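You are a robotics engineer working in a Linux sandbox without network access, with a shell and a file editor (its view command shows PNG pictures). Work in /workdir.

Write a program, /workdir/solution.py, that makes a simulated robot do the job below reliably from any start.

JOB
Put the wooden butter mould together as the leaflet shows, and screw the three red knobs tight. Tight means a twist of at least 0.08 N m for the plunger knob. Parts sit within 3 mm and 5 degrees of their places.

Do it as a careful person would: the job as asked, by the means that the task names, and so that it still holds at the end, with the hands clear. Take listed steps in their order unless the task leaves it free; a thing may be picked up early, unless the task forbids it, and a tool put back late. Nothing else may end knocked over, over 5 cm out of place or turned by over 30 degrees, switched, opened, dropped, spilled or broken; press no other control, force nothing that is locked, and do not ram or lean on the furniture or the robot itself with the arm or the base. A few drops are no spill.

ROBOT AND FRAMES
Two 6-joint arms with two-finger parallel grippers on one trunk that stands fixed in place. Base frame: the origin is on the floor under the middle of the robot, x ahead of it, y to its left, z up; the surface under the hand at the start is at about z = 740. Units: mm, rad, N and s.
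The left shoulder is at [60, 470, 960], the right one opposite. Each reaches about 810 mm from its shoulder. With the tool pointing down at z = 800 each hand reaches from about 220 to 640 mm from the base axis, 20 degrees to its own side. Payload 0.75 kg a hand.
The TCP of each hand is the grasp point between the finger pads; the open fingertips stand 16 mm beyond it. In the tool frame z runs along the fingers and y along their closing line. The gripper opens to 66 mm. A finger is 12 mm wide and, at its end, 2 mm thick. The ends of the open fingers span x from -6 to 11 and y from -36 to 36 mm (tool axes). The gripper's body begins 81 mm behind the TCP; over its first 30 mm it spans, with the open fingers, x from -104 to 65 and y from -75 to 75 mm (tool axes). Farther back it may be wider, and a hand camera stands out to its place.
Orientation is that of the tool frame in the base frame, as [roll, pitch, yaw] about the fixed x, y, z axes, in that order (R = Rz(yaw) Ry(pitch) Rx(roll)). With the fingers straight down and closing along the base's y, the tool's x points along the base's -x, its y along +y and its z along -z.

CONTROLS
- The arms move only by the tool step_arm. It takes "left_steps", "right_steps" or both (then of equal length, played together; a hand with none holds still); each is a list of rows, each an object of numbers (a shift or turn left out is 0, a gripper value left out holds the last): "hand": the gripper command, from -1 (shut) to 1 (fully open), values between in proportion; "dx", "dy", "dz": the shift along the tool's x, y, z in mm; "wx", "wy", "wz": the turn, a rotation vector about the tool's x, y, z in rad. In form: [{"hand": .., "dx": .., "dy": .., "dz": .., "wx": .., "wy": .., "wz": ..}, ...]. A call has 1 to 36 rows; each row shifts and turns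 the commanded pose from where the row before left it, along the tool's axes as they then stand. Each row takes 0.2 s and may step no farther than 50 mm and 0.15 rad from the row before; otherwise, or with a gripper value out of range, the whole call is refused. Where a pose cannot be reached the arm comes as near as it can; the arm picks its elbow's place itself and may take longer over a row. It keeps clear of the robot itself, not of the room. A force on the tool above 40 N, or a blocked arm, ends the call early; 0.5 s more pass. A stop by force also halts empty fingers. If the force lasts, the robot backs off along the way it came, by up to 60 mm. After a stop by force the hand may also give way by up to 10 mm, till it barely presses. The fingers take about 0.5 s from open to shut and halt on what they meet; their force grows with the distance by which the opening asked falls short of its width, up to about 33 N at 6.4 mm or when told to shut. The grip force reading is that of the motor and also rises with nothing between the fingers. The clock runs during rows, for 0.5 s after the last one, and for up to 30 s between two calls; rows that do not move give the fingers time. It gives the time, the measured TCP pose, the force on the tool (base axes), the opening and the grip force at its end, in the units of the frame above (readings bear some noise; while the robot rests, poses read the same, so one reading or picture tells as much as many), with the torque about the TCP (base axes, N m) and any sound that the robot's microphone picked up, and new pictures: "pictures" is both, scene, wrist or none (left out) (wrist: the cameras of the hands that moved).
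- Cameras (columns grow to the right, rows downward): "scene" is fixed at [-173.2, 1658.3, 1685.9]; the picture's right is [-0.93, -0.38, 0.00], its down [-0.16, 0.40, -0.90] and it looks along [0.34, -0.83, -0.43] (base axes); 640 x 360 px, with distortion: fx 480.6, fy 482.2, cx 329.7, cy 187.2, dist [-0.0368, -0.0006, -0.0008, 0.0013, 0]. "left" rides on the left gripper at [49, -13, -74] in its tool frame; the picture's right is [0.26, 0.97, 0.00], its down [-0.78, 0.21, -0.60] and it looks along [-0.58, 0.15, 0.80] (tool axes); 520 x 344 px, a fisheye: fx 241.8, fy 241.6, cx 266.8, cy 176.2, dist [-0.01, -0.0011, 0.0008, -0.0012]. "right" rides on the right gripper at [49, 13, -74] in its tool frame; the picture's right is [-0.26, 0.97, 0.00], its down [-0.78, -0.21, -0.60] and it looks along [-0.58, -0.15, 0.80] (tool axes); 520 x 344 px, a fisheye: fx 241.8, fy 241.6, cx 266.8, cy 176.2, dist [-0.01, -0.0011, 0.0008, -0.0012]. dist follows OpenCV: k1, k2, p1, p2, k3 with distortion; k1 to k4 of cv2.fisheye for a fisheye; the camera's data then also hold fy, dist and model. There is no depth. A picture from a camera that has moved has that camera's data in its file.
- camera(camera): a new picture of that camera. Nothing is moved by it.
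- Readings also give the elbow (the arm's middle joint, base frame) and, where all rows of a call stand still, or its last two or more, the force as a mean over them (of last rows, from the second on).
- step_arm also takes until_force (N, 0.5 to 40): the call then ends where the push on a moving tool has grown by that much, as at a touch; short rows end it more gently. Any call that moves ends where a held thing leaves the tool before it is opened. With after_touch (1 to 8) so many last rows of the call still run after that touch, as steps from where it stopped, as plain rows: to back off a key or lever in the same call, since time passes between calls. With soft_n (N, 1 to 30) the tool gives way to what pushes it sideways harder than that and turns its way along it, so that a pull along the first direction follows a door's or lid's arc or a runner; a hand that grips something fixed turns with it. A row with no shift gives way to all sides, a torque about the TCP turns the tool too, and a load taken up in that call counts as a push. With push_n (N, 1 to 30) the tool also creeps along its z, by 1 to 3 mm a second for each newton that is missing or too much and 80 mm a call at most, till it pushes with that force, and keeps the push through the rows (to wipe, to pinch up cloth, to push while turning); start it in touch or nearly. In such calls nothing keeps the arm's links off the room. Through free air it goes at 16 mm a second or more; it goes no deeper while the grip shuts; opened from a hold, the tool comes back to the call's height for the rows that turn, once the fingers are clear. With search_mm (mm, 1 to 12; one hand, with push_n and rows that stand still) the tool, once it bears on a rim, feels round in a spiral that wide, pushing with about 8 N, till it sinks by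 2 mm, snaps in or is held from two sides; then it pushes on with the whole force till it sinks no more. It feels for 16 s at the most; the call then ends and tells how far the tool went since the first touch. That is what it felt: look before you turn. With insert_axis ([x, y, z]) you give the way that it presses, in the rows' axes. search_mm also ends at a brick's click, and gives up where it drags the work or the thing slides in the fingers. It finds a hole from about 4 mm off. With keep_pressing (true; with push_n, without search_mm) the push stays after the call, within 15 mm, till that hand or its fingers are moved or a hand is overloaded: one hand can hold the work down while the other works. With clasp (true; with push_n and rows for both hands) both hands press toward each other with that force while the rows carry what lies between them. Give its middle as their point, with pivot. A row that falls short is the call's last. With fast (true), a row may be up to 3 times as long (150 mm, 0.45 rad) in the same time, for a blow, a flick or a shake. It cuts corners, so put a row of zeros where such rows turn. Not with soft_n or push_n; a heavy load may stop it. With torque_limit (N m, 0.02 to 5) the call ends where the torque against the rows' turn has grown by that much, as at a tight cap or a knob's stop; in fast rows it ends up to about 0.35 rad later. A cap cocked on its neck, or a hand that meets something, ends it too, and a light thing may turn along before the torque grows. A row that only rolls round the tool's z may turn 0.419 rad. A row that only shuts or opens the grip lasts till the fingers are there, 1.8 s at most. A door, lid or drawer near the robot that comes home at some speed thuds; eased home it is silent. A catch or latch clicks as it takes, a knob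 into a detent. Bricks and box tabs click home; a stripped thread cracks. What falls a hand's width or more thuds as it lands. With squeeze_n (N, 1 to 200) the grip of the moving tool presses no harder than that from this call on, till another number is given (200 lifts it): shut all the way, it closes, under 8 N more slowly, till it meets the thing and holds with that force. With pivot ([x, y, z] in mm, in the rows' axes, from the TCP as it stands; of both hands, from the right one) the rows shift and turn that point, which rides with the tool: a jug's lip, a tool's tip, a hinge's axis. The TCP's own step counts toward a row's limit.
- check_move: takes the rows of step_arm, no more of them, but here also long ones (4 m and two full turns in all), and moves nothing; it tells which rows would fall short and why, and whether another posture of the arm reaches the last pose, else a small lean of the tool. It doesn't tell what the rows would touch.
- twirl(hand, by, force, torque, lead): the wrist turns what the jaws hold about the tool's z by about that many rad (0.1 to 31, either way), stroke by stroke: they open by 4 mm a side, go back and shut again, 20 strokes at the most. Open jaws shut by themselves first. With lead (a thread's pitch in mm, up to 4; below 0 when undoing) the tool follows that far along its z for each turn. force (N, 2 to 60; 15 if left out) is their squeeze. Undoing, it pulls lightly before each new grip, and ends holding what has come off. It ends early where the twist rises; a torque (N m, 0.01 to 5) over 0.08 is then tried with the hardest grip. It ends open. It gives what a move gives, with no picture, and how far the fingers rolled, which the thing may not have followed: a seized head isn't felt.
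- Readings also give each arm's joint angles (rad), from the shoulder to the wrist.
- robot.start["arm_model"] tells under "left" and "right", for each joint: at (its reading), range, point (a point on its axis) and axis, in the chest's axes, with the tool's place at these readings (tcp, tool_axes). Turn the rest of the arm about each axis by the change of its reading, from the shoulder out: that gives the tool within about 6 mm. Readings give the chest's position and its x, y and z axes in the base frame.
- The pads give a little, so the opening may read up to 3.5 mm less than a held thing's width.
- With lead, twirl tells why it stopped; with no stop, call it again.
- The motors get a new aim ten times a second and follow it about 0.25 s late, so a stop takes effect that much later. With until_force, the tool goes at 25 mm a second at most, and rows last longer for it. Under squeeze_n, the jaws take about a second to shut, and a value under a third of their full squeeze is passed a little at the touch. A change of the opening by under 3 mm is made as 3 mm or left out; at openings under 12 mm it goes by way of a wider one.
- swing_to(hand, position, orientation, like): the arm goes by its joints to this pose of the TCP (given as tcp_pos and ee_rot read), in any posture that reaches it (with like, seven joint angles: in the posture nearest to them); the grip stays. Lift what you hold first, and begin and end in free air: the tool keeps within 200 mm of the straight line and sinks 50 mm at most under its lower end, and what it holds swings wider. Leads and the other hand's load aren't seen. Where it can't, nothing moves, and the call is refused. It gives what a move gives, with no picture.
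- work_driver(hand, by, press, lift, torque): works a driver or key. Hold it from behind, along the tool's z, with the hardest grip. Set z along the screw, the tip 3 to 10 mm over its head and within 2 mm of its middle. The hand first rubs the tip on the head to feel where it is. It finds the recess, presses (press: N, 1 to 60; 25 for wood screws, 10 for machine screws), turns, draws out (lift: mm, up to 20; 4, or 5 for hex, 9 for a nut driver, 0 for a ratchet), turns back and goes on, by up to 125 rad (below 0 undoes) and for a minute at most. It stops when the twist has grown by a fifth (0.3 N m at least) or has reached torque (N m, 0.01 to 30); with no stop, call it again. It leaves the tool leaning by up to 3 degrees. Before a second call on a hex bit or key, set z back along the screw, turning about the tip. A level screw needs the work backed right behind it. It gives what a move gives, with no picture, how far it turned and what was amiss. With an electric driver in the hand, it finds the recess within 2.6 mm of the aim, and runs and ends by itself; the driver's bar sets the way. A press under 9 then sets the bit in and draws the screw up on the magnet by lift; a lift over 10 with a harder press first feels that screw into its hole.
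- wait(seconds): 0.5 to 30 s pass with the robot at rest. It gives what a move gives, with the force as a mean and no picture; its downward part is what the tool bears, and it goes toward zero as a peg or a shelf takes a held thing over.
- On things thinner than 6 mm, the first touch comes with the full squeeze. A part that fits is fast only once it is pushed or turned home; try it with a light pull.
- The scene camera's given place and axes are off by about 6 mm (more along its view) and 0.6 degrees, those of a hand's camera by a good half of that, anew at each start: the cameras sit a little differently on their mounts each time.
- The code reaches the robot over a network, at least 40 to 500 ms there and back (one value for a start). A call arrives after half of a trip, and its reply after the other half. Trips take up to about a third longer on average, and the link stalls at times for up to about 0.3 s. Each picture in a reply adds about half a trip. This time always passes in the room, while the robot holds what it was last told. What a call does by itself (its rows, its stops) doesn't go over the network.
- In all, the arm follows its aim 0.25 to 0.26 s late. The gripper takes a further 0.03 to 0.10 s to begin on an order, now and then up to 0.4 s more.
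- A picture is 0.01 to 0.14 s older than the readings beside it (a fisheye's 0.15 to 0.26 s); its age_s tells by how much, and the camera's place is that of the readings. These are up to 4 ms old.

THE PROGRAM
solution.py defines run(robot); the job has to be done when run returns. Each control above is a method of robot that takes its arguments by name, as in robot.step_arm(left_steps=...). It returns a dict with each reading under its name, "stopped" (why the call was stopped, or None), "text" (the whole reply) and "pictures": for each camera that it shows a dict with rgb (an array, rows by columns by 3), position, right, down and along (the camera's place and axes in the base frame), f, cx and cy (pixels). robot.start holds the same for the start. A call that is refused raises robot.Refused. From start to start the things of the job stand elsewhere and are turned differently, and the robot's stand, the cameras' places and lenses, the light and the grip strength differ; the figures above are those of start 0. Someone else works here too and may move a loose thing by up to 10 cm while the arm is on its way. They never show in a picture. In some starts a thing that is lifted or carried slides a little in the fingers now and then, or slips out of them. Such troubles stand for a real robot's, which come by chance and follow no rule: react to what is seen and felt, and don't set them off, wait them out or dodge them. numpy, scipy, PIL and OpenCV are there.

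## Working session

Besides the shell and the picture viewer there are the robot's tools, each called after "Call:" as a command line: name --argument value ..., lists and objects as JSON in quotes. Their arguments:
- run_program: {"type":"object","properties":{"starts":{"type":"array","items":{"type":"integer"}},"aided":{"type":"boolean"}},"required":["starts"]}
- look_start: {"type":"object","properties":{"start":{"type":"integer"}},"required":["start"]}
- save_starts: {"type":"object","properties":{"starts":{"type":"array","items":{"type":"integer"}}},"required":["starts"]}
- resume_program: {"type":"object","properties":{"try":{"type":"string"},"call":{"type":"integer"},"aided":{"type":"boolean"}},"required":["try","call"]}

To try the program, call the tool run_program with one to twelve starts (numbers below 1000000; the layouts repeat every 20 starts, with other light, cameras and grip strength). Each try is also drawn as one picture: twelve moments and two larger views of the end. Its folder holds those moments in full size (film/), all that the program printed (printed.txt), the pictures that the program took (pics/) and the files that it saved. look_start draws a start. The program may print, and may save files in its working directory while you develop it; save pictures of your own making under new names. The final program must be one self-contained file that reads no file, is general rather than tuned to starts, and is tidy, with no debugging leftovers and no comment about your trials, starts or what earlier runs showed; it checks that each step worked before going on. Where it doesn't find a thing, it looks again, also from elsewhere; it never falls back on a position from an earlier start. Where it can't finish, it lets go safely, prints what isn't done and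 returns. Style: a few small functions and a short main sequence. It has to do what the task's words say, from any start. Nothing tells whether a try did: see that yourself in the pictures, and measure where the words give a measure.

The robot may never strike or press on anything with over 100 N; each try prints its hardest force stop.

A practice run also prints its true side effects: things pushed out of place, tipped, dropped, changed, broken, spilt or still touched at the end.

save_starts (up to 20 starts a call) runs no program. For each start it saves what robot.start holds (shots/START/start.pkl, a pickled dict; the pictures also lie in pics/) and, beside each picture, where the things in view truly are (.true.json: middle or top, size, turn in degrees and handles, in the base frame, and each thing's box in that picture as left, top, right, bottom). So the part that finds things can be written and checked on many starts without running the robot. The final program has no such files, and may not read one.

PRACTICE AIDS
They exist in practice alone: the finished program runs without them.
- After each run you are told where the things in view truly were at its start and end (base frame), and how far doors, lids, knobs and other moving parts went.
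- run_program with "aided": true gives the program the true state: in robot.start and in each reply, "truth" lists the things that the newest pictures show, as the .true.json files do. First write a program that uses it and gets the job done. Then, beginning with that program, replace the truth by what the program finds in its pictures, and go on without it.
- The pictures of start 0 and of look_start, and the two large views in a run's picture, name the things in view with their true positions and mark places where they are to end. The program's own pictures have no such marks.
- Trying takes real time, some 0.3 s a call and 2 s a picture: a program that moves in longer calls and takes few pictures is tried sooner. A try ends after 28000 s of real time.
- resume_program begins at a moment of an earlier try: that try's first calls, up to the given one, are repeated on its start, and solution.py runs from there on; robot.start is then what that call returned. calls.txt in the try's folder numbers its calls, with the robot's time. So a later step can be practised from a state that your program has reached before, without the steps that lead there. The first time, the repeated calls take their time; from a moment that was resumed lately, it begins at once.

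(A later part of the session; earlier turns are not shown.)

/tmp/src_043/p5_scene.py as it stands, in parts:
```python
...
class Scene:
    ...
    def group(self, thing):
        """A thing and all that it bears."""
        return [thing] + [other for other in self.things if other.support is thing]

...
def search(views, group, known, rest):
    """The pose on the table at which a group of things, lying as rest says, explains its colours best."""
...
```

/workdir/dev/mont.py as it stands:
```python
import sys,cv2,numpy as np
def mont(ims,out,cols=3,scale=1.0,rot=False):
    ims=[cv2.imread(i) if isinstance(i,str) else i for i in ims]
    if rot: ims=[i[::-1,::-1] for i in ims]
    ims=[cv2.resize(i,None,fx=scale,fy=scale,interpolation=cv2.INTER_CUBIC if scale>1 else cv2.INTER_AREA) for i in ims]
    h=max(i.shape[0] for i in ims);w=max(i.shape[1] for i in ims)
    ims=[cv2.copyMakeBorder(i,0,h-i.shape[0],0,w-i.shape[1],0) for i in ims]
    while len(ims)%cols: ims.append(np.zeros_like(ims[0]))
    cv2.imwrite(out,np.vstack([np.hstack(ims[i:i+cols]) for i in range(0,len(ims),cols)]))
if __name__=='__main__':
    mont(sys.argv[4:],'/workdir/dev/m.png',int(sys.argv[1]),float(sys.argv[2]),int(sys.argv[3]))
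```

Call:
run_program --starts '[120,121,122,123,124,125,126,127,128,129]'

```text
start 120: the program ran to its end; ended at 1878 s after 1316 calls; force stops 0; side effects: none; picture: runs/044_start120/film.png
truly, at the start (base frame, mm): mould base middle [441.0, 52.0, 751.0], turned -115.0 degrees; mould side middle [506.0, 407.0, 776.0], turned -92.0 degrees; mould side middle [548.0, 406.0, 776.0], turned -92.0 degrees; mould divider middle [454.0, -195.0, 772.0], turned -90.0 degrees; mould divider middle [498.0, -195.0, 772.0], turned -90.0 degrees; mould end middle [542.0, -195.0, 788.0], turned -90.0 degrees; mould end middle [586.0, -195.0, 788.0], turned -90.0 degrees; butter plunger middle [776.0, 238.0, 785.0], turned 130.0 degrees; butter plunger middle [744.0, 402.0, 785.0], turned 43.0 degrees; butter plunger middle [265.0, 278.0, 785.0], turned 157.0 degrees; mould yoke middle [636.0, 101.0, 746.0], turned 80.0 degrees; plunger knob middle [325.0, -223.0, 753.0], turned 53.0 degrees; plunger knob middle [404.0, -339.0, 753.0], turned 37.0 degrees; plunger knob middle [654.0, -72.0, 753.0], turned 169.0 degrees; short draining rack middle [520.0, -195.0, 750.0], turned -90.0 degrees; long draining rack middle [527.0, 406.0, 750.0], turned -92.0 degrees
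truly, at the end (base frame, mm): mould base middle [307.0, -43.0, 751.0], turned -116.0 degrees; mould side middle [279.0, -28.0, 784.0], turned -116.0 degrees; mould side middle [336.0, -56.0, 784.0], turned -116.0 degrees; mould divider middle [321.0, -14.0, 788.0], turned 154.0 degrees; mould divider middle [294.0, -70.0, 788.0], turned 154.0 degrees; mould end middle [348.0, 41.0, 803.0], turned -26.0 degrees; mould end middle [267.0, -126.0, 803.0], turned 154.0 degrees; butter plunger middle [308.0, -42.0, 808.0], turned -29.0 degrees; butter plunger middle [280.0, -98.0, 808.0], turned -28.0 degrees; butter plunger middle [335.0, 14.0, 808.0], turned 153.0 degrees; mould yoke middle [307.0, -42.0, 832.0], turned 64.0 degrees; plunger knob middle [335.0, 14.0, 855.0], turned 31.0 degrees; plunger knob middle [280.0, -98.0, 855.0], turned 63.0 degrees; plunger knob middle [308.0, -42.0, 855.0], turned 96.0 degrees; long draining rack middle [527.0, 406.0, 750.0], turned -92.0 degrees; short draining rack middle [519.0, -195.0, 750.0], turned -90.0 degrees
The mould is together and its knobs are tight.

start 121: the program ran to its end; ended at 1723 s after 1179 calls; force stops 0; side effects: none; picture: runs/044_start121/film.png
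truly, at the start (base frame, mm): mould base middle [404.0, 88.0, 751.0], turned -24.0 degrees; mould side middle [425.0, 371.0, 776.0], turned -117.0 degrees; mould side middle [462.0, 352.0, 776.0], turned -117.0 degrees; mould divider middle [457.0, -169.0, 772.0], turned -89.0 degrees; mould divider middle [501.0, -169.0, 772.0], turned -89.0 degrees; mould end middle [545.0, -168.0, 788.0], turned -89.0 degrees; mould end middle [589.0, -168.0, 788.0], turned -89.0 degrees; butter plunger middle [691.0, 351.0, 785.0], turned 68.0 degrees; butter plunger middle [722.0, 510.0, 785.0], turned 131.0 degrees; butter plunger middle [652.0, 225.0, 785.0], turned -8.0 degrees; mould yoke middle [631.0, 36.0, 746.0], turned -73.0 degrees; plunger knob middle [358.0, -231.0, 753.0], turned 153.0 degrees; plunger knob middle [636.0, -361.0, 753.0], turned 78.0 degrees; plunger knob middle [717.0, -157.0, 753.0], turned 147.0 degrees; short draining rack middle [523.0, -168.0, 750.0], turned -89.0 degrees
truly, at the end (base frame, mm): mould base middle [333.0, -23.0, 751.0], turned -1.0 degrees; mould side middle [335.0, 9.0, 784.0], turned 179.0 degrees; mould side middle [333.0, -54.0, 784.0], turned -1.0 degrees; mould divider middle [365.0, -24.0, 788.0], turned -92.0 degrees; mould divider middle [303.0, -22.0, 787.0], turned -92.0 degrees; mould end middle [427.0, -25.0, 803.0], turned 89.0 degrees; mould end middle [241.0, -20.0, 803.0], turned 89.0 degrees; butter plunger middle [272.0, -21.0, 808.0], turned 88.0 degrees; butter plunger middle [334.0, -22.0, 808.0], turned 86.0 degrees; butter plunger middle [396.0, -24.0, 808.0], turned -2.0 degrees; mould yoke middle [334.0, -23.0, 832.0], turned -1.0 degrees; plunger knob middle [396.0, -24.0, 855.0], turned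 174.0 degrees; plunger knob middle [272.0, -21.0, 855.0], turned 84.0 degrees; plunger knob middle [334.0, -22.0, 855.0], turned 173.0 degrees; long draining rack middle [444.0, 361.0, 750.0], turned -117.0 degrees
The mould is together and its knobs are tight.

start 122: the program ran to its end; ended at 1612 s after 1212 calls; force stops 0; side effects: none; picture: runs/044_start122/film.png
truly, at the start (base frame, mm): mould base middle [509.0, 20.0, 751.0], turned 179.0 degrees; mould side middle [481.0, 299.0, 776.0], turned -84.0 degrees; mould side middle [522.0, 303.0, 776.0], turned -84.0 degrees; mould divider middle [364.0, -269.0, 772.0], turned -104.0 degrees; mould divider middle [406.0, -280.0, 772.0], turned -104.0 degrees; mould end middle [449.0, -291.0, 788.0], turned -104.0 degrees; mould end middle [492.0, -302.0, 788.0], turned -104.0 degrees; butter plunger middle [697.0, 281.0, 785.0], turned -21.0 degrees; butter plunger middle [300.0, 218.0, 785.0], turned -53.0 degrees; butter plunger middle [412.0, -137.0, 785.0], turned -68.0 degrees; mould yoke middle [684.0, -328.0, 746.0], turned 86.0 degrees; plunger knob middle [295.0, -361.0, 753.0], turned 101.0 degrees; plunger knob middle [647.0, -142.0, 753.0], turned -31.0 degrees; plunger knob middle [575.0, -386.0, 753.0], turned 171.0 degrees; short draining rack middle [428.0, -286.0, 750.0], turned -104.0 degrees; long draining rack middle [502.0, 301.0, 750.0], turned -84.0 degrees
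truly, at the end (base frame, mm): mould base middle [338.0, -19.0, 751.0], turned 178.0 degrees; mould side middle [339.0, 13.0, 784.0], turned -2.0 degrees; mould side middle [336.0, -50.0, 784.0], turned -2.0 degrees; mould divider middle [369.0, -19.0, 787.0], turned -92.0 degrees; mould divider middle [306.0, -17.0, 788.0], turned -92.0 degrees; mould end middle [431.0, -21.0, 803.0], turned 88.0 degrees; mould end middle [245.0, -16.0, 803.0], turned -92.0 degrees; butter plunger middle [337.0, -19.0, 808.0], turned -94.0 degrees; butter plunger middle [399.0, -19.0, 808.0], turned -2.0 degrees; butter plunger middle [275.0, -16.0, 808.0], turned -92.0 degrees; mould yoke middle [337.0, -18.0, 832.0], turned 178.0 degrees; plunger knob middle [399.0, -19.0, 855.0], turned 125.0 degrees; plunger knob middle [337.0, -19.0, 855.0], turned 19.0 degrees; plunger knob middle [275.0, -16.0, 855.0], turned -154.0 degrees; short draining rack middle [428.0, -286.0, 750.0], turned -104.0 degrees; long draining rack middle [501.0, 301.0, 750.0], turned -84.0 degrees
The mould is together and its knobs are tight.

start 123: the program ran to its end; ended at 2149 s after 1554 calls; force stops 0; side effects: none; picture: runs/044_start123/film.png
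truly, at the start (base frame, mm): mould base middle [465.0, 175.0, 751.0], turned 29.0 degrees; mould side middle [481.0, 504.0, 776.0], turned -90.0 degrees; mould side middle [523.0, 504.0, 776.0], turned -90.0 degrees; mould divider middle [477.0, -98.0, 772.0], turned -76.0 degrees; mould divider middle [520.0, -87.0, 772.0], turned -76.0 degrees; mould end middle [562.0, -77.0, 788.0], turned -76.0 degrees; mould end middle [605.0, -66.0, 788.0], turned -76.0 degrees; butter plunger middle [751.0, 548.0, 785.0], turned 29.0 degrees; butter plunger middle [631.0, 593.0, 785.0], turned -83.0 degrees; butter plunger middle [286.0, 385.0, 785.0], turned 136.0 degrees; mould yoke middle [670.0, 292.0, 746.0], turned -87.0 degrees; plunger knob middle [466.0, -262.0, 753.0], turned -127.0 degrees; plunger knob middle [621.0, -265.0, 753.0], turned -59.0 degrees; plunger knob middle [698.0, 120.0, 753.0], turned 101.0 degrees; toy gear middle [510.0, -883.0, 752.0], turned 46.0 degrees; long draining rack middle [502.0, 504.0, 750.0], turned -90.0 degrees
truly, at the end (base frame, mm): mould base middle [301.0, -39.0, 751.0], turned 70.0 degrees; mould side middle [331.0, -49.0, 784.0], turned 70.0 degrees; mould side middle [272.0, -28.0, 784.0], turned 70.0 degrees; mould divider middle [291.0, -68.0, 788.0], turned 160.0 degrees; mould divider middle [312.0, -9.0, 788.0], turned 160.0 degrees; mould end middle [270.0, -126.0, 803.0], turned -20.0 degrees; mould end middle [333.0, 49.0, 803.0], turned -20.0 degrees; butter plunger middle [301.0, -38.0, 808.0], turned -23.0 degrees; butter plunger middle [323.0, 21.0, 808.0], turned -20.0 degrees; butter plunger middle [281.0, -96.0, 808.0], turned 70.0 degrees; mould yoke middle [301.0, -38.0, 832.0], turned -110.0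 degrees; plunger knob middle [281.0, -96.0, 855.0], turned -101.0 degrees; plunger knob middle [323.0, 21.0, 855.0], turned -57.0 degrees; plunger knob middle [301.0, -38.0, 855.0], turned 2.0 degrees; long draining rack middle [502.0, 504.0, 750.0], turned -90.0 degrees
Trying again: the right arm stopped (stopped in row 5 (right hand): the held thing left the tool; the commanded pose is now the measured one).
Trying again: the knob sits askew in the fingers.
The mould is together and its knobs are tight.

start 124: the program ran to its end; ended at 2087 s after 1298 calls; force stops 0; side effects: none; picture: runs/044_start124/film.png
truly, at the start (base frame, mm): mould base middle [404.0, 17.0, 751.0], turned -15.0 degrees; mould side middle [450.0, 398.0, 776.0], turned -90.0 degrees; mould side middle [492.0, 398.0, 776.0], turned -90.0 degrees; mould divider middle [329.0, -217.0, 772.0], turned -86.0 degrees; mould divider middle [373.0, -214.0, 772.0], turned -86.0 degrees; mould end middle [417.0, -211.0, 788.0], turned -86.0 degrees; mould end middle [461.0, -208.0, 788.0], turned -86.0 degrees; butter plunger middle [595.0, 565.0, 785.0], turned -72.0 degrees; butter plunger middle [645.0, -24.0, 785.0], turned -17.0 degrees; butter plunger middle [760.0, 430.0, 785.0], turned 135.0 degrees; mould yoke middle [480.0, 205.0, 746.0], turned 10.0 degrees; plunger knob middle [552.0, -355.0, 753.0], turned -15.0 degrees; plunger knob middle [656.0, -321.0, 753.0], turned 113.0 degrees; plunger knob middle [565.0, -162.0, 753.0], turned 39.0 degrees; short draining rack middle [395.0, -213.0, 750.0], turned -86.0 degrees
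truly, at the end (base frame, mm): mould base middle [357.0, -23.0, 751.0], turned -14.0 degrees; mould side middle [364.0, 7.0, 784.0], turned -14.0 degrees; mould side middle [349.0, -53.0, 784.0], turned 166.0 degrees; mould divider middle [387.0, -30.0, 788.0], turned -104.0 degrees; mould divider middle [326.0, -15.0, 788.0], turned -104.0 degrees; mould end middle [447.0, -45.0, 803.0], turned -104.0 degrees; mould end middle [266.0, -1.0, 803.0], turned -104.0 degrees; butter plunger middle [418.0, -38.0, 808.0], turned -103.0 degrees; butter plunger middle [356.0, -23.0, 808.0], turned -16.0 degrees; butter plunger middle [296.0, -8.0, 808.0], turned 75.0 degrees; mould yoke middle [357.0, -22.0, 832.0], turned 166.0 degrees; plunger knob middle [418.0, -38.0, 855.0], turned 7.0 degrees; plunger knob middle [356.0, -23.0, 855.0], turned 142.0 degrees; plunger knob middle [296.0, -8.0, 855.0], turned -4.0 degrees; long draining rack middle [470.0, 398.0, 750.0], turned -90.0 degrees; short draining rack middle [395.0, -213.0, 750.0], turned -86.0 degrees
Trying again: the base is not where it was.
The mould is together and its knobs are tight.

start 125: the program ran to its end; ended at 1558 s after 1130 calls; force stops 0; side effects: none; picture: runs/044_start125/film.png
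truly, at the start (base frame, mm): mould base middle [446.0, 96.0, 751.0], turned 170.0 degrees; mould side middle [544.0, 376.0, 776.0], turned -91.0 degrees; mould side middle [586.0, 375.0, 776.0], turned -91.0 degrees; mould divider middle [435.0, -189.0, 772.0], turned -66.0 degrees; mould divider middle [475.0, -171.0, 772.0], turned -66.0 degrees; mould end middle [515.0, -153.0, 788.0], turned -66.0 degrees; mould end middle [555.0, -135.0, 788.0], turned -66.0 degrees; butter plunger middle [708.0, 459.0, 785.0], turned -14.0 degrees; butter plunger middle [351.0, 325.0, 785.0], turned 66.0 degrees; butter plunger middle [441.0, 241.0, 785.0], turned 79.0 degrees; mould yoke middle [655.0, -109.0, 746.0], turned -84.0 degrees; plunger knob middle [519.0, -333.0, 753.0], turned 67.0 degrees; plunger knob middle [582.0, -379.0, 753.0], turned 177.0 degrees; plunger knob middle [450.0, -293.0, 753.0], turned 106.0 degrees; short draining rack middle [495.0, -162.0, 750.0], turned -66.0 degrees; long draining rack middle [565.0, 375.0, 750.0], turned -91.0 degrees
truly, at the end (base frame, mm): mould base middle [321.0, -15.0, 751.0], turned 179.0 degrees; mould side middle [321.0, 16.0, 784.0], turned -1.0 degrees; mould side middle [320.0, -47.0, 784.0], turned -1.0 degrees; mould divider middle [352.0, -16.0, 787.0], turned -91.0 degrees; mould divider middle [289.0, -15.0, 788.0], turned -91.0 degrees; mould end middle [414.0, -17.0, 803.0], turned -91.0 degrees; mould end middle [228.0, -14.0, 803.0], turned -91.0 degrees; butter plunger middle [320.0, -16.0, 808.0], turned -94.0 degrees; butter plunger middle [382.0, -15.0, 808.0], turned 89.0 degrees; butter plunger middle [259.0, -14.0, 808.0], turned 89.0 degrees; mould yoke middle [320.0, -15.0, 832.0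], turned -1.0 degrees; plunger knob middle [259.0, -14.0, 855.0], turned 129.0 degrees; plunger knob middle [320.0, -16.0, 855.0], turned -144.0 degrees; plunger knob middle [382.0, -15.0, 855.0], turned 79.0 degrees; long draining rack middle [566.0, 375.0, 750.0], turned -91.0 degrees
The mould is together and its knobs are tight.

start 126: the program ran to its end; ended at 1738 s after 1214 calls; force stops 0; side effects: none; picture: runs/044_start126/film.png
truly, at the start (base frame, mm): mould base middle [464.0, -67.0, 751.0], turned 8.0 degrees; mould side middle [392.0, 277.0, 776.0], turned -88.0 degrees; mould side middle [434.0, 279.0, 776.0], turned -88.0 degrees; mould divider middle [315.0, -267.0, 772.0], turned -78.0 degrees; mould divider middle [358.0, -258.0, 772.0], turned -78.0 degrees; mould end middle [402.0, -249.0, 788.0], turned -78.0 degrees; mould end middle [445.0, -240.0, 788.0], turned -78.0 degrees; butter plunger middle [611.0, 184.0, 785.0], turned 123.0 degrees; butter plunger middle [598.0, 496.0, 785.0], turned -150.0 degrees; butter plunger middle [507.0, 120.0, 785.0], turned -130.0 degrees; mould yoke middle [654.0, -75.0, 746.0], turned 91.0 degrees; plunger knob middle [394.0, -475.0, 753.0], turned 177.0 degrees; plunger knob middle [573.0, -255.0, 753.0], turned -59.0 degrees; plunger knob middle [618.0, -387.0, 753.0], turned 56.0 degrees; short draining rack middle [380.0, -253.0, 750.0], turned -78.0 degrees; long draining rack middle [413.0, 278.0, 750.0], turned -88.0 degrees
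truly, at the end (base frame, mm): mould base middle [334.0, -27.0, 751.0], turned 8.0 degrees; mould side middle [331.0, 5.0, 784.0], turned 8.0 degrees; mould side middle [339.0, -58.0, 784.0], turned 8.0 degrees; mould divider middle [366.0, -22.0, 788.0], turned -82.0 degrees; mould divider middle [304.0, -31.0, 787.0], turned -82.0 degrees; mould end middle [427.0, -14.0, 803.0], turned -82.0 degrees; mould end middle [242.0, -39.0, 803.0], turned -82.0 degrees; butter plunger middle [335.0, -26.0, 808.0], turned 94.0 degrees; butter plunger middle [397.0, -18.0, 808.0], turned -172.0 degrees; butter plunger middle [273.0, -35.0, 808.0], turned -83.0 degrees; mould yoke middle [335.0, -27.0, 832.0], turned 8.0 degrees; plunger knob middle [273.0, -35.0, 855.0], turned -110.0 degrees; plunger knob middle [397.0, -18.0, 855.0], turned -37.0 degrees; plunger knob middle [335.0, -26.0, 855.0], turned 97.0 degrees; long draining rack middle [413.0, 278.0, 750.0], turned -88.0 degrees; short draining rack middle [380.0, -253.0, 750.0], turned -78.0 degrees
The mould is together and its knobs are tight.

start 127: the program ran to its end; ended at 1609 s after 1131 calls; force stops 0; side effects: none; picture: runs/044_start127/film.png
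truly, at the start (base frame, mm): mould base middle [396.0, 61.0, 751.0], turned -91.0 degrees; mould side middle [413.0, 386.0, 776.0], turned -89.0 degrees; mould side middle [455.0, 387.0, 776.0], turned -89.0 degrees; mould divider middle [428.0, -168.0, 772.0], turned -101.0 degrees; mould divider middle [472.0, -176.0, 772.0], turned -101.0 degrees; mould end middle [515.0, -184.0, 788.0], turned -101.0 degrees; mould end middle [558.0, -192.0, 788.0], turned -101.0 degrees; butter plunger middle [733.0, 487.0, 785.0], turned 16.0 degrees; butter plunger middle [533.0, 354.0, 785.0], turned -90.0 degrees; butter plunger middle [607.0, 423.0, 785.0], turned -44.0 degrees; mould yoke middle [564.0, 178.0, 746.0], turned -79.0 degrees; plunger knob middle [663.0, -277.0, 753.0], turned -9.0 degrees; plunger knob middle [532.0, -302.0, 753.0], turned -96.0 degrees; plunger knob middle [367.0, -211.0, 753.0], turned 3.0 degrees; short draining rack middle [493.0, -180.0, 750.0], turned -101.0 degrees; long draining rack middle [434.0, 386.0, 750.0], turned -89.0 degrees
truly, at the end (base frame, mm): mould base middle [276.0, -12.0, 751.0], turned -94.0 degrees; mould side middle [245.0, -9.0, 784.0], turned -94.0 degrees; mould side middle [307.0, -14.0, 784.0], turned -94.0 degrees; mould divider middle [278.0, 20.0, 788.0], turned 176.0 degrees; mould divider middle [274.0, -43.0, 787.0], turned 176.0 degrees; mould end middle [282.0, 81.0, 803.0], turned -4.0 degrees; mould end middle [270.0, -105.0, 803.0], turned 176.0 degrees; butter plunger middle [276.0, -11.0, 808.0], turned -97.0 degrees; butter plunger middle [281.0, 50.0, 808.0], turned 176.0 degrees; butter plunger middle [272.0, -73.0, 808.0], turned -95.0 degrees; mould yoke middle [276.0, -12.0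, 832.0], turned -94.0 degrees; plunger knob middle [276.0, -11.0, 855.0], turned 44.0 degrees; plunger knob middle [281.0, 50.0, 855.0], turned 75.0 degrees; long draining rack middle [434.0, 386.0, 750.0], turned -89.0 degrees; short draining rack middle [493.0, -180.0, 750.0], turned -101.0 degrees
The mould is together and its knobs are tight.

start 128: the program ran to its end; ended at 1544 s after 1153 calls; force stops 0; side effects: none; picture: runs/044_start128/film.png
truly, at the start (base frame, mm): mould base middle [406.0, 97.0, 751.0], turned 88.0 degrees; mould side middle [442.0, 446.0, 776.0], turned -87.0 degrees; mould side middle [484.0, 448.0, 776.0], turned -87.0 degrees; mould divider middle [479.0, -181.0, 772.0], turned -100.0 degrees; mould divider middle [523.0, -189.0, 772.0], turned -100.0 degrees; mould end middle [566.0, -196.0, 788.0], turned -100.0 degrees; mould end middle [610.0, -204.0, 788.0], turned -100.0 degrees; butter plunger middle [697.0, 385.0, 785.0], turned -13.0 degrees; butter plunger middle [280.0, 176.0, 785.0], turned -8.0 degrees; butter plunger middle [625.0, 272.0, 785.0], turned 68.0 degrees; mould yoke middle [521.0, 53.0, 746.0], turned -89.0 degrees; plunger knob middle [392.0, -112.0, 753.0], turned -27.0 degrees; plunger knob middle [553.0, -406.0, 753.0], turned -151.0 degrees; plunger knob middle [605.0, 10.0, 753.0], turned -40.0 degrees; short draining rack middle [545.0, -192.0, 750.0], turned -100.0 degrees
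truly, at the end (base frame, mm): mould base middle [286.0, -12.0, 751.0], turned 88.0 degrees; mould side middle [317.0, -13.0, 784.0], turned -92.0 degrees; mould side middle [254.0, -10.0, 784.0], turned -92.0 degrees; mould divider middle [285.0, -43.0, 788.0], turned 177.0 degrees; mould divider middle [287.0, 20.0, 788.0], turned 177.0 degrees; mould end middle [282.0, -104.0, 803.0], turned 177.0 degrees; mould end middle [290.0, 82.0, 803.0], turned -3.0 degrees; butter plunger middle [286.0, -11.0, 808.0], turned -95.0 degrees; butter plunger middle [284.0, -74.0, 808.0], turned -3.0 degrees; butter plunger middle [288.0, 51.0, 808.0], turned 176.0 degrees; mould yoke middle [286.0, -11.0, 832.0], turned -92.0 degrees; plunger knob middle [284.0, -74.0, 855.0], turned -53.0 degrees; plunger knob middle [288.0, 51.0, 855.0], turned -86.0 degrees; plunger knob middle [286.0, -11.0, 855.0], turned -41.0 degrees; long draining rack middle [463.0, 447.0, 750.0], turned -87.0 degrees
The mould is together and its knobs are tight.

start 129: the program ran to its end; ended at 2076 s after 1277 calls; force stops 13, the hardest at 60 N; side effects: mould knob3 is still touched; mould yoke is still touched; picture: runs/044_start129/film.png
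truly, at the start (base frame, mm): mould base middle [509.0, 35.0, 751.0], turned -88.0 degrees; mould side middle [455.0, 352.0, 776.0], turned -67.0 degrees; mould side middle [493.0, 369.0, 776.0], turned -67.0 degrees; mould divider middle [458.0, -192.0, 772.0], turned -96.0 degrees; mould divider middle [501.0, -197.0, 772.0], turned -96.0 degrees; mould end middle [545.0, -201.0, 788.0], turned -96.0 degrees; mould end middle [589.0, -206.0, 788.0], turned -96.0 degrees; butter plunger middle [701.0, 430.0, 785.0], turned -50.0 degrees; butter plunger middle [647.0, 236.0, 785.0], turned -114.0 degrees; butter plunger middle [346.0, 48.0, 785.0], turned -9.0 degrees; mould yoke middle [638.0, 64.0, 746.0], turned -101.0 degrees; plunger knob middle [331.0, -344.0, 753.0], turned 175.0 degrees; plunger knob middle [510.0, -358.0, 753.0], turned 82.0 degrees; plunger knob middle [663.0, -151.0, 753.0], turned 87.0 degrees; short draining rack middle [523.0, -199.0, 750.0], turned -96.0 degrees
truly, at the end (base frame, mm): mould base middle [367.0, 9.0, 751.0], turned -61.0 degrees; mould side middle [394.0, 44.0, 769.0], turned -54.0 degrees; mould side middle [467.0, 97.0, 769.0], turned -55.0 degrees; mould divider middle [427.0, 107.0, 784.0], turned -145.0 degrees; mould divider middle [460.0, 54.0, 779.0], turned -145.0 degrees; mould end middle [394.0, 159.0, 796.0], turned 36.0 degrees; mould end middle [499.0, 6.0, 794.0], turned 36.0 degrees; butter plunger middle [451.0, 86.0, 817.0], turned -54.0 degrees; butter plunger middle [482.0, 31.0, 794.0], turned -144.0 degrees; butter plunger middle [411.0, 133.0, 798.0], turned 37.0 degrees; mould yoke middle [453.0, 87.0, 823.0], turned -56.0 degrees; plunger knob middle [425.0, 141.0, 843.0], turned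 -100.0 degrees; plunger knob middle [493.0, 38.0, 841.0], turned 155.0 degrees; plunger knob middle [462.0, 93.0, 863.0], turned -122.0 degrees; long draining rack middle [474.0, 360.0, 750.0], turned -67.0 degrees; short draining rack middle [521.0, -199.0, 750.0], turned -96.0 degrees
d one).
Trying again: the knob sits askew in the fingers.
Trying again: the left arm stopped (stopped in row 4 (left hand): the force on the tool passed its limit at 46 N (the readings are from after the stop); the commanded pose is now the measured one).
Trying again: the left arm stopped (stopped in row 4 (left hand): the force on the tool passed its limit at 56 N (the readings are from after the stop); the commanded pose is now the measured one).
Trying again: the left arm stopped (stopped in row 4 (left hand): the force on the tool passed its limit at 47 N (the readings are from after the stop); the commanded pose is now the measured one).
Trying again: the left arm stopped (stopped in row 4 (left hand): the force on the tool passed its limit at 48 N (the readings are from after the stop); the commanded pose is now the measured one).
Trying again: the left arm stopped (stopped in row 4 (left hand): the force on the tool passed its limit at 50 N (the readings are from after the stop); the commanded pose is now the measured one).
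Trying again: the left arm stopped (stopped in row 4 (left hand): the force on the tool passed its limit at 54 N (the readings are from after the stop); the commanded pose is now the measured one).
Trying again: the left arm stopped (stopped in row 4 (left hand): the force on the tool passed its limit at 51 N (the readings are from after the stop); the commanded pose is now the measured one).
Trying again: the left arm stopped (stopped in row 4 (left hand): the force on the tool passed its limit at 59 N (the readings are from after the stop); the commanded pose is now the measured one).
Trying again: the left arm stopped (stopped in row 4 (left hand): the force on the tool passed its limit at 55 N (the readings are from after the stop); the commanded pose is now the measured one).
Trying again: the left arm stopped (stopped in row 4 (left hand): the force on the tool passed its limit at 46 N (the readings are from after the stop); the commanded pose is now the measured one).
Trying again: the left arm stopped (stopped in row 4 (left hand): the force on the tool passed its limit at 56 N (the readings are from after the stop); the commanded pose is now the measured one).
Trying again: the left arm stopped (stopped in row 4 (left hand): the force on the tool passed its limit at 49 N (the readings are from after the stop); the commanded pose is now the measured one).
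Stopped, as a step failed too often. Not done: fit the next knob.
```

```bash
cd /workdir; R=runs/044_start129; head -5 $R/printed.txt | cut -c1-200; ls $R/film; ls $R/pics/*.png | sed 's/.*\///' | sort -n | tail -14 | tr '\n' ' '; tail -130 $R/calls.txt | awk '{printf "%s@%.0f%s ", $1,$2,($4=="swing_to"?"S":"")}'; python3 dev/mont.py 3 0.8 1 $(ls $R/pics/*.png | sort -t/ -k4 -n | tail -12)
```

```text
Trying again: the right arm stopped (stopped in row 8 (right hand): the held thing left the tool; the commanded pose is now the measured one).
Trying again: the knob sits askew in the fingers.
Trying again: the left arm stopped (stopped in row 4 (left hand): the force on the tool passed its limit at 46 N (the readings are from after the stop); the commanded pose is now the measured one).
Trying again: the left arm stopped (stopped in row 4 (left hand): the force on the tool passed its limit at 56 N (the readings are from after the stop); the commanded pose is now the measured one).
Trying again: the left arm stopped (stopped in row 4 (left hand): the force on the tool passed its limit at 47 N (the readings are from after the stop); the commanded pose is now the measured one).
00_0s.png
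01_60s.png
02_126s.png
03_210s.png
04_326s.png
05_496s.png
06_755s.png
07_980s.png
08_1206s.png
09_1408s.png
10_1733s.png
11_2076s.png
1081_right.png 1097_right.png 1115_right.png 1138_right.png 1144_right.png 1195_left.png 1205_right.png 1215_left.png 1225_right.png 1231_right.png 1237_right.png 1248_left.png 1265_left.png 1277_left.png 1148@1861S 1149@1866 1150@1867S 1151@1868 1152@1869 1153@1880 1154@1882S 1155@1886 1156@1887S 1157@1888 1158@1890S 1159@1894 1160@1895S 1161@1896 1162@1897 1163@1899 1164@1900S 1165@1905 1166@1906S 1167@1907 1168@1908 1169@1910 1170@1911S 1171@1916 1172@1916S 1173@1918 1174@1919 1175@1930 1176@1931S 1177@1938 1178@1939S 1179@1940 1180@1941S 1181@1946 1182@1947S 1183@1948 1184@1949 1185@1950 1186@1952 1187@1952 1188@1954 1189@1955 1190@1956 1191@1957 1192@1958 1193@1959 1194@1960 1195@1962 1196@1963 1197@1964S 1198@1966 1199@1967S 1200@1968 1201@1969 1202@1971 1203@1973 1204@1974 1205@1975 1206@1977 1207@1978 1208@1979 1209@1980S 1210@1983 1211@1984S 1212@1985 1213@1986 1214@1989S 1215@1993 1216@1994S 1217@1996 1218@1997 1219@1998S 1220@2000 1221@2001S 1222@2002 1223@2004 1224@2005S 1225@2006 1226@2007S 1227@2009 1228@2010 1229@2012S 1230@2013 1231@2014S 1232@2016 1233@2017 1234@2018S 1235@2019 1236@2020S 1237@2022 1238@2024 1239@2025S 1240@2026 1241@2027S 1242@2029 1243@2030 1244@2031S 1245@2033 1246@2034S 1247@2036 1248@2037 1249@2038S 1250@2039 1251@2040S 1252@2042 1253@2044 1254@2045S 1255@2046 1256@2047S 1257@2049 1258@2050 1259@2051S 1260@2052 1261@2054S 1262@2055 1263@2057 1264@2058S 1265@2059 1266@2060S 1267@2062 1268@2064 1269@2065S 1270@2066 1271@2067S 1272@2069 1273@2070 1274@2071S 1275@2073 1276@2074S 1277@2075 
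```

View /workdir/dev/m.png

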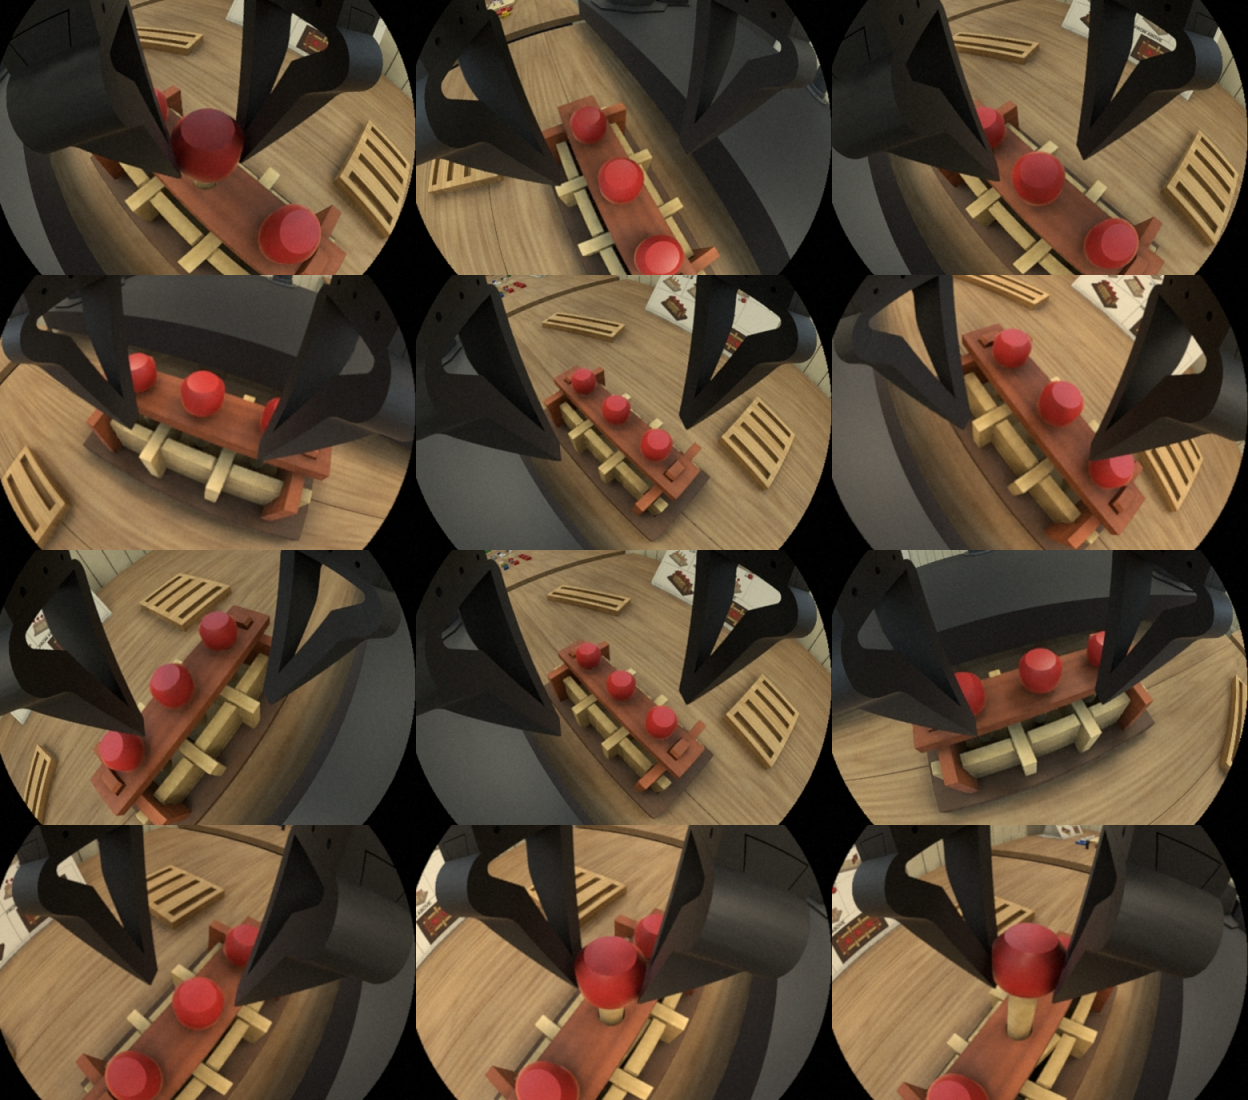

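View /workdir/runs/044_start129/film.png

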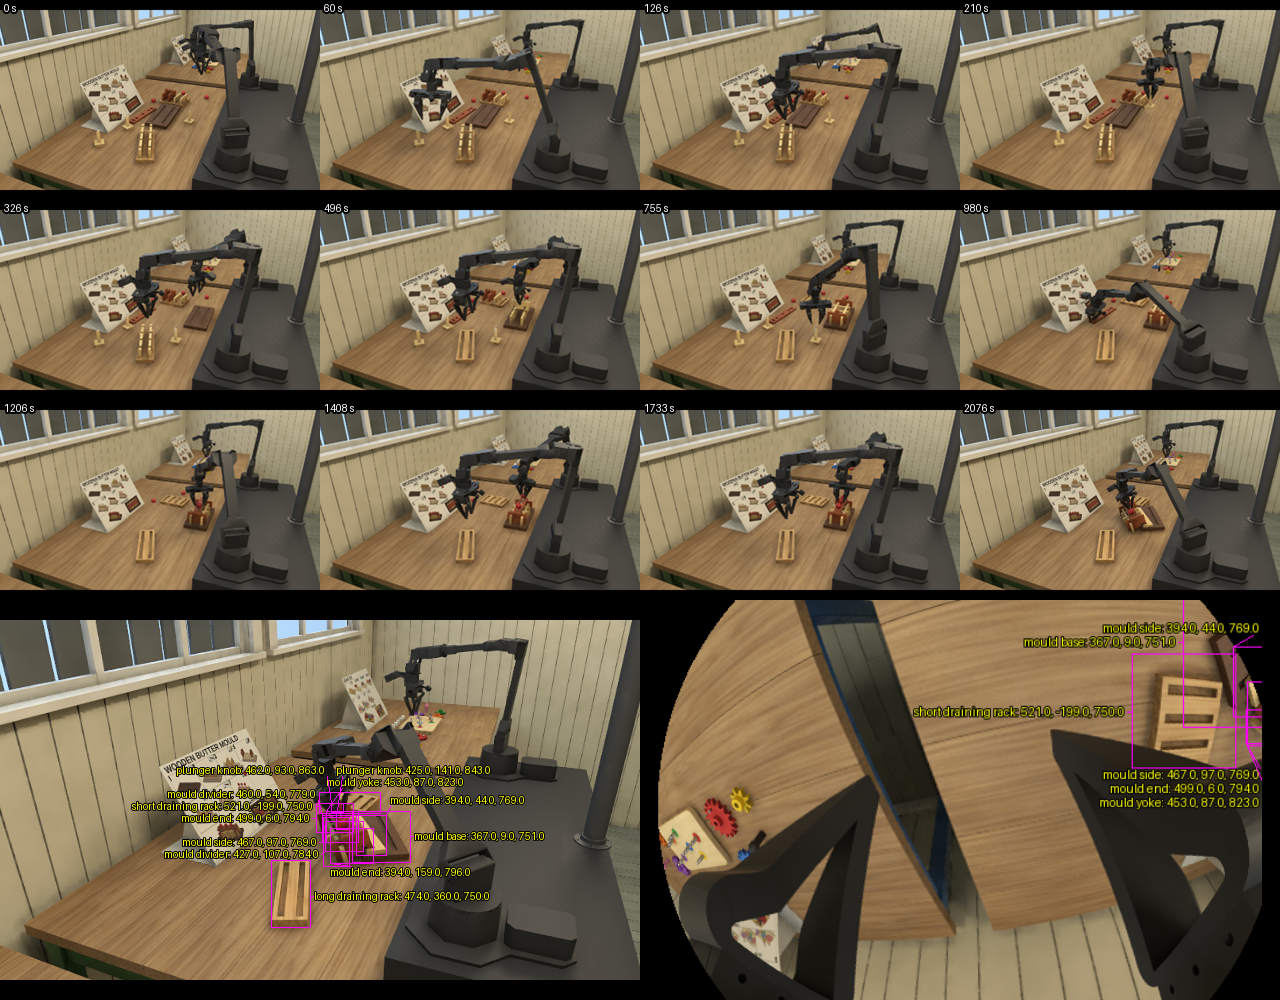

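```bash
cd /workdir; R=runs/044_start129; awk '$1>=1070 && $1<=1135' $R/calls.txt | awk '{printf "%s:%.1f%s ", $1,$2-p,($4=="swing_to"?"S":""); p=$2}'; echo; grep -n "^def \|^class " src/p5_scene.py | tr '\n' ' ' | cut -c1-1500
```

```text
1070:1683.0 1071:2.3 1072:1.1 1073:3.6 1074:1.3 1075:1.9 1076:1.4 1077:1.1 1078:2.4 1079:1.1S 1080:6.1 1081:1.1S 1082:1.2 1083:1.1 1084:2.2 1085:1.1 1086:1.1 1087:1.1 1088:1.0 1089:1.1 1090:1.0 1091:1.2 1092:1.1 1093:1.1 1094:1.0 1095:2.9 1096:2.2 1097:6.2 1098:1.5 1099:4.6 1100:1.9 1101:4.7 1102:1.4 1103:4.8 1104:1.9 1105:5.0 1106:1.3 1107:4.7 1108:1.8 1109:4.7 1110:1.4 1111:4.7 1112:1.8 1113:4.7 1114:1.5 1115:4.7 1116:1.8 1117:4.7 1118:1.5 1119:4.6 1120:1.9 1121:2.9 1122:1.5 1123:1.9 1124:1.1S 1125:5.1 1126:1.0S 1127:1.1 1128:1.1S 1129:6.7 1130:1.0S 1131:1.1 1132:1.0 1133:2.0 1134:1.1S 1135:6.9 
7:class Thing: 37:class Scene: 163:def credible(matched, weakest, coloured, strain, least): 167:def find_camera(scene, arm, picture): 177:def evidence(view, colour, known): 189:def agreement(views, colour, known): 200:def table_points(*heights): 204:def likely_spots(share, count, spots): 209:def search(views, group, known, rest): 226:def covering(views, thing, known, centre): 237:def search_anyhow(views, thing, known, counts=(1000, 4000, 16000, None, None)): 262:def floats(thing, place, others, slack=10): 266:def landed(thing, others): 274:def doubles(scene, thing): 280:def put_group(group, place): 286:def confirm(scene, views, group, guesses): 306:def orient(scene, views, knob): 314:def find_leaflet(scene, views): 326:def stock(scene): 338:def tipped(thing, rotation): 344:def standing_guesses(scene, views, group): 350:def guesses(scene, views, group): 362:def hole_votes(view, face): 371:def reverses(views, knob): 379:def identify(scene, views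, thing): 392:def fit_all(scene, views, groups): 406:def map_table(scene, views): 
```

```bash
cd /workdir; python3 - <<'E'
import re
s=open('src/p5_scene.py').read()
for n in ['identify','orient','reverses','fallen_guesses','standing_guesses']:
    m=re.search(r'^def %s\(.*?(?=^\S)'%n,s+'\n#',re.S|re.M)
    if m: print(m.group(0).rstrip()+'\n')
E
```

```text
def identify(scene, views, thing):
    """Find a thing in the views, with all that it stands with. A plate may also have left its rack."""
    group = scene.group(thing.support or thing)
    found = confirm(scene, views, group, guesses(scene, views, group))
    if not thing.support or thing.support.name not in RACKS:
        return found
    if found and confirm(scene, views, [thing], [(thing.pose, ASTRAY / 4)]):
        return True
    if found := confirm(scene, views, [thing], guesses(scene, views, [thing])):
        thing.support = None
    return found

def orient(scene, views, knob):
    """A knob looks much alike from all sides, so try all ways in which it may rest."""
    turns = [turn(Z, yaw) @ turn(rest) for rest in (0 * X, *knob.shape.rests) for yaw in np.arange(8) * np.pi / 4]
    places = pose(knob.middle, turns) @ at(z=-knob.extent[2] / 2)
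    confirm(scene, views, [knob], [(knob.pose, ASTRAY)] + [(place, np.array([4, 4, 2, 0, 0, 0.3])) for place in places])
    reverses(views, knob)

def reverses(views, knob):
    """Turn a knob's pose end for end if the views show its hole at the other end. Tells whether they do."""
    other = knob.pose @ pose(knob.extent * Z, turn(X, np.pi))
    if wrong := sum(hole_votes(view, other) - hole_votes(view, knob.pose) for view in views) > 0:
        knob.local = other
    return wrong

def standing_guesses(scene, views, group):
    """Poses, with their spreads, at which a group may stand on the table."""
    place = search(views, group, scene.known(*group), pose())
    return [(place @ at(yaw=yaw), flat(12, 12 / group[0].extent[0])) for yaw in (0, np.pi)[:len(group)]]
```

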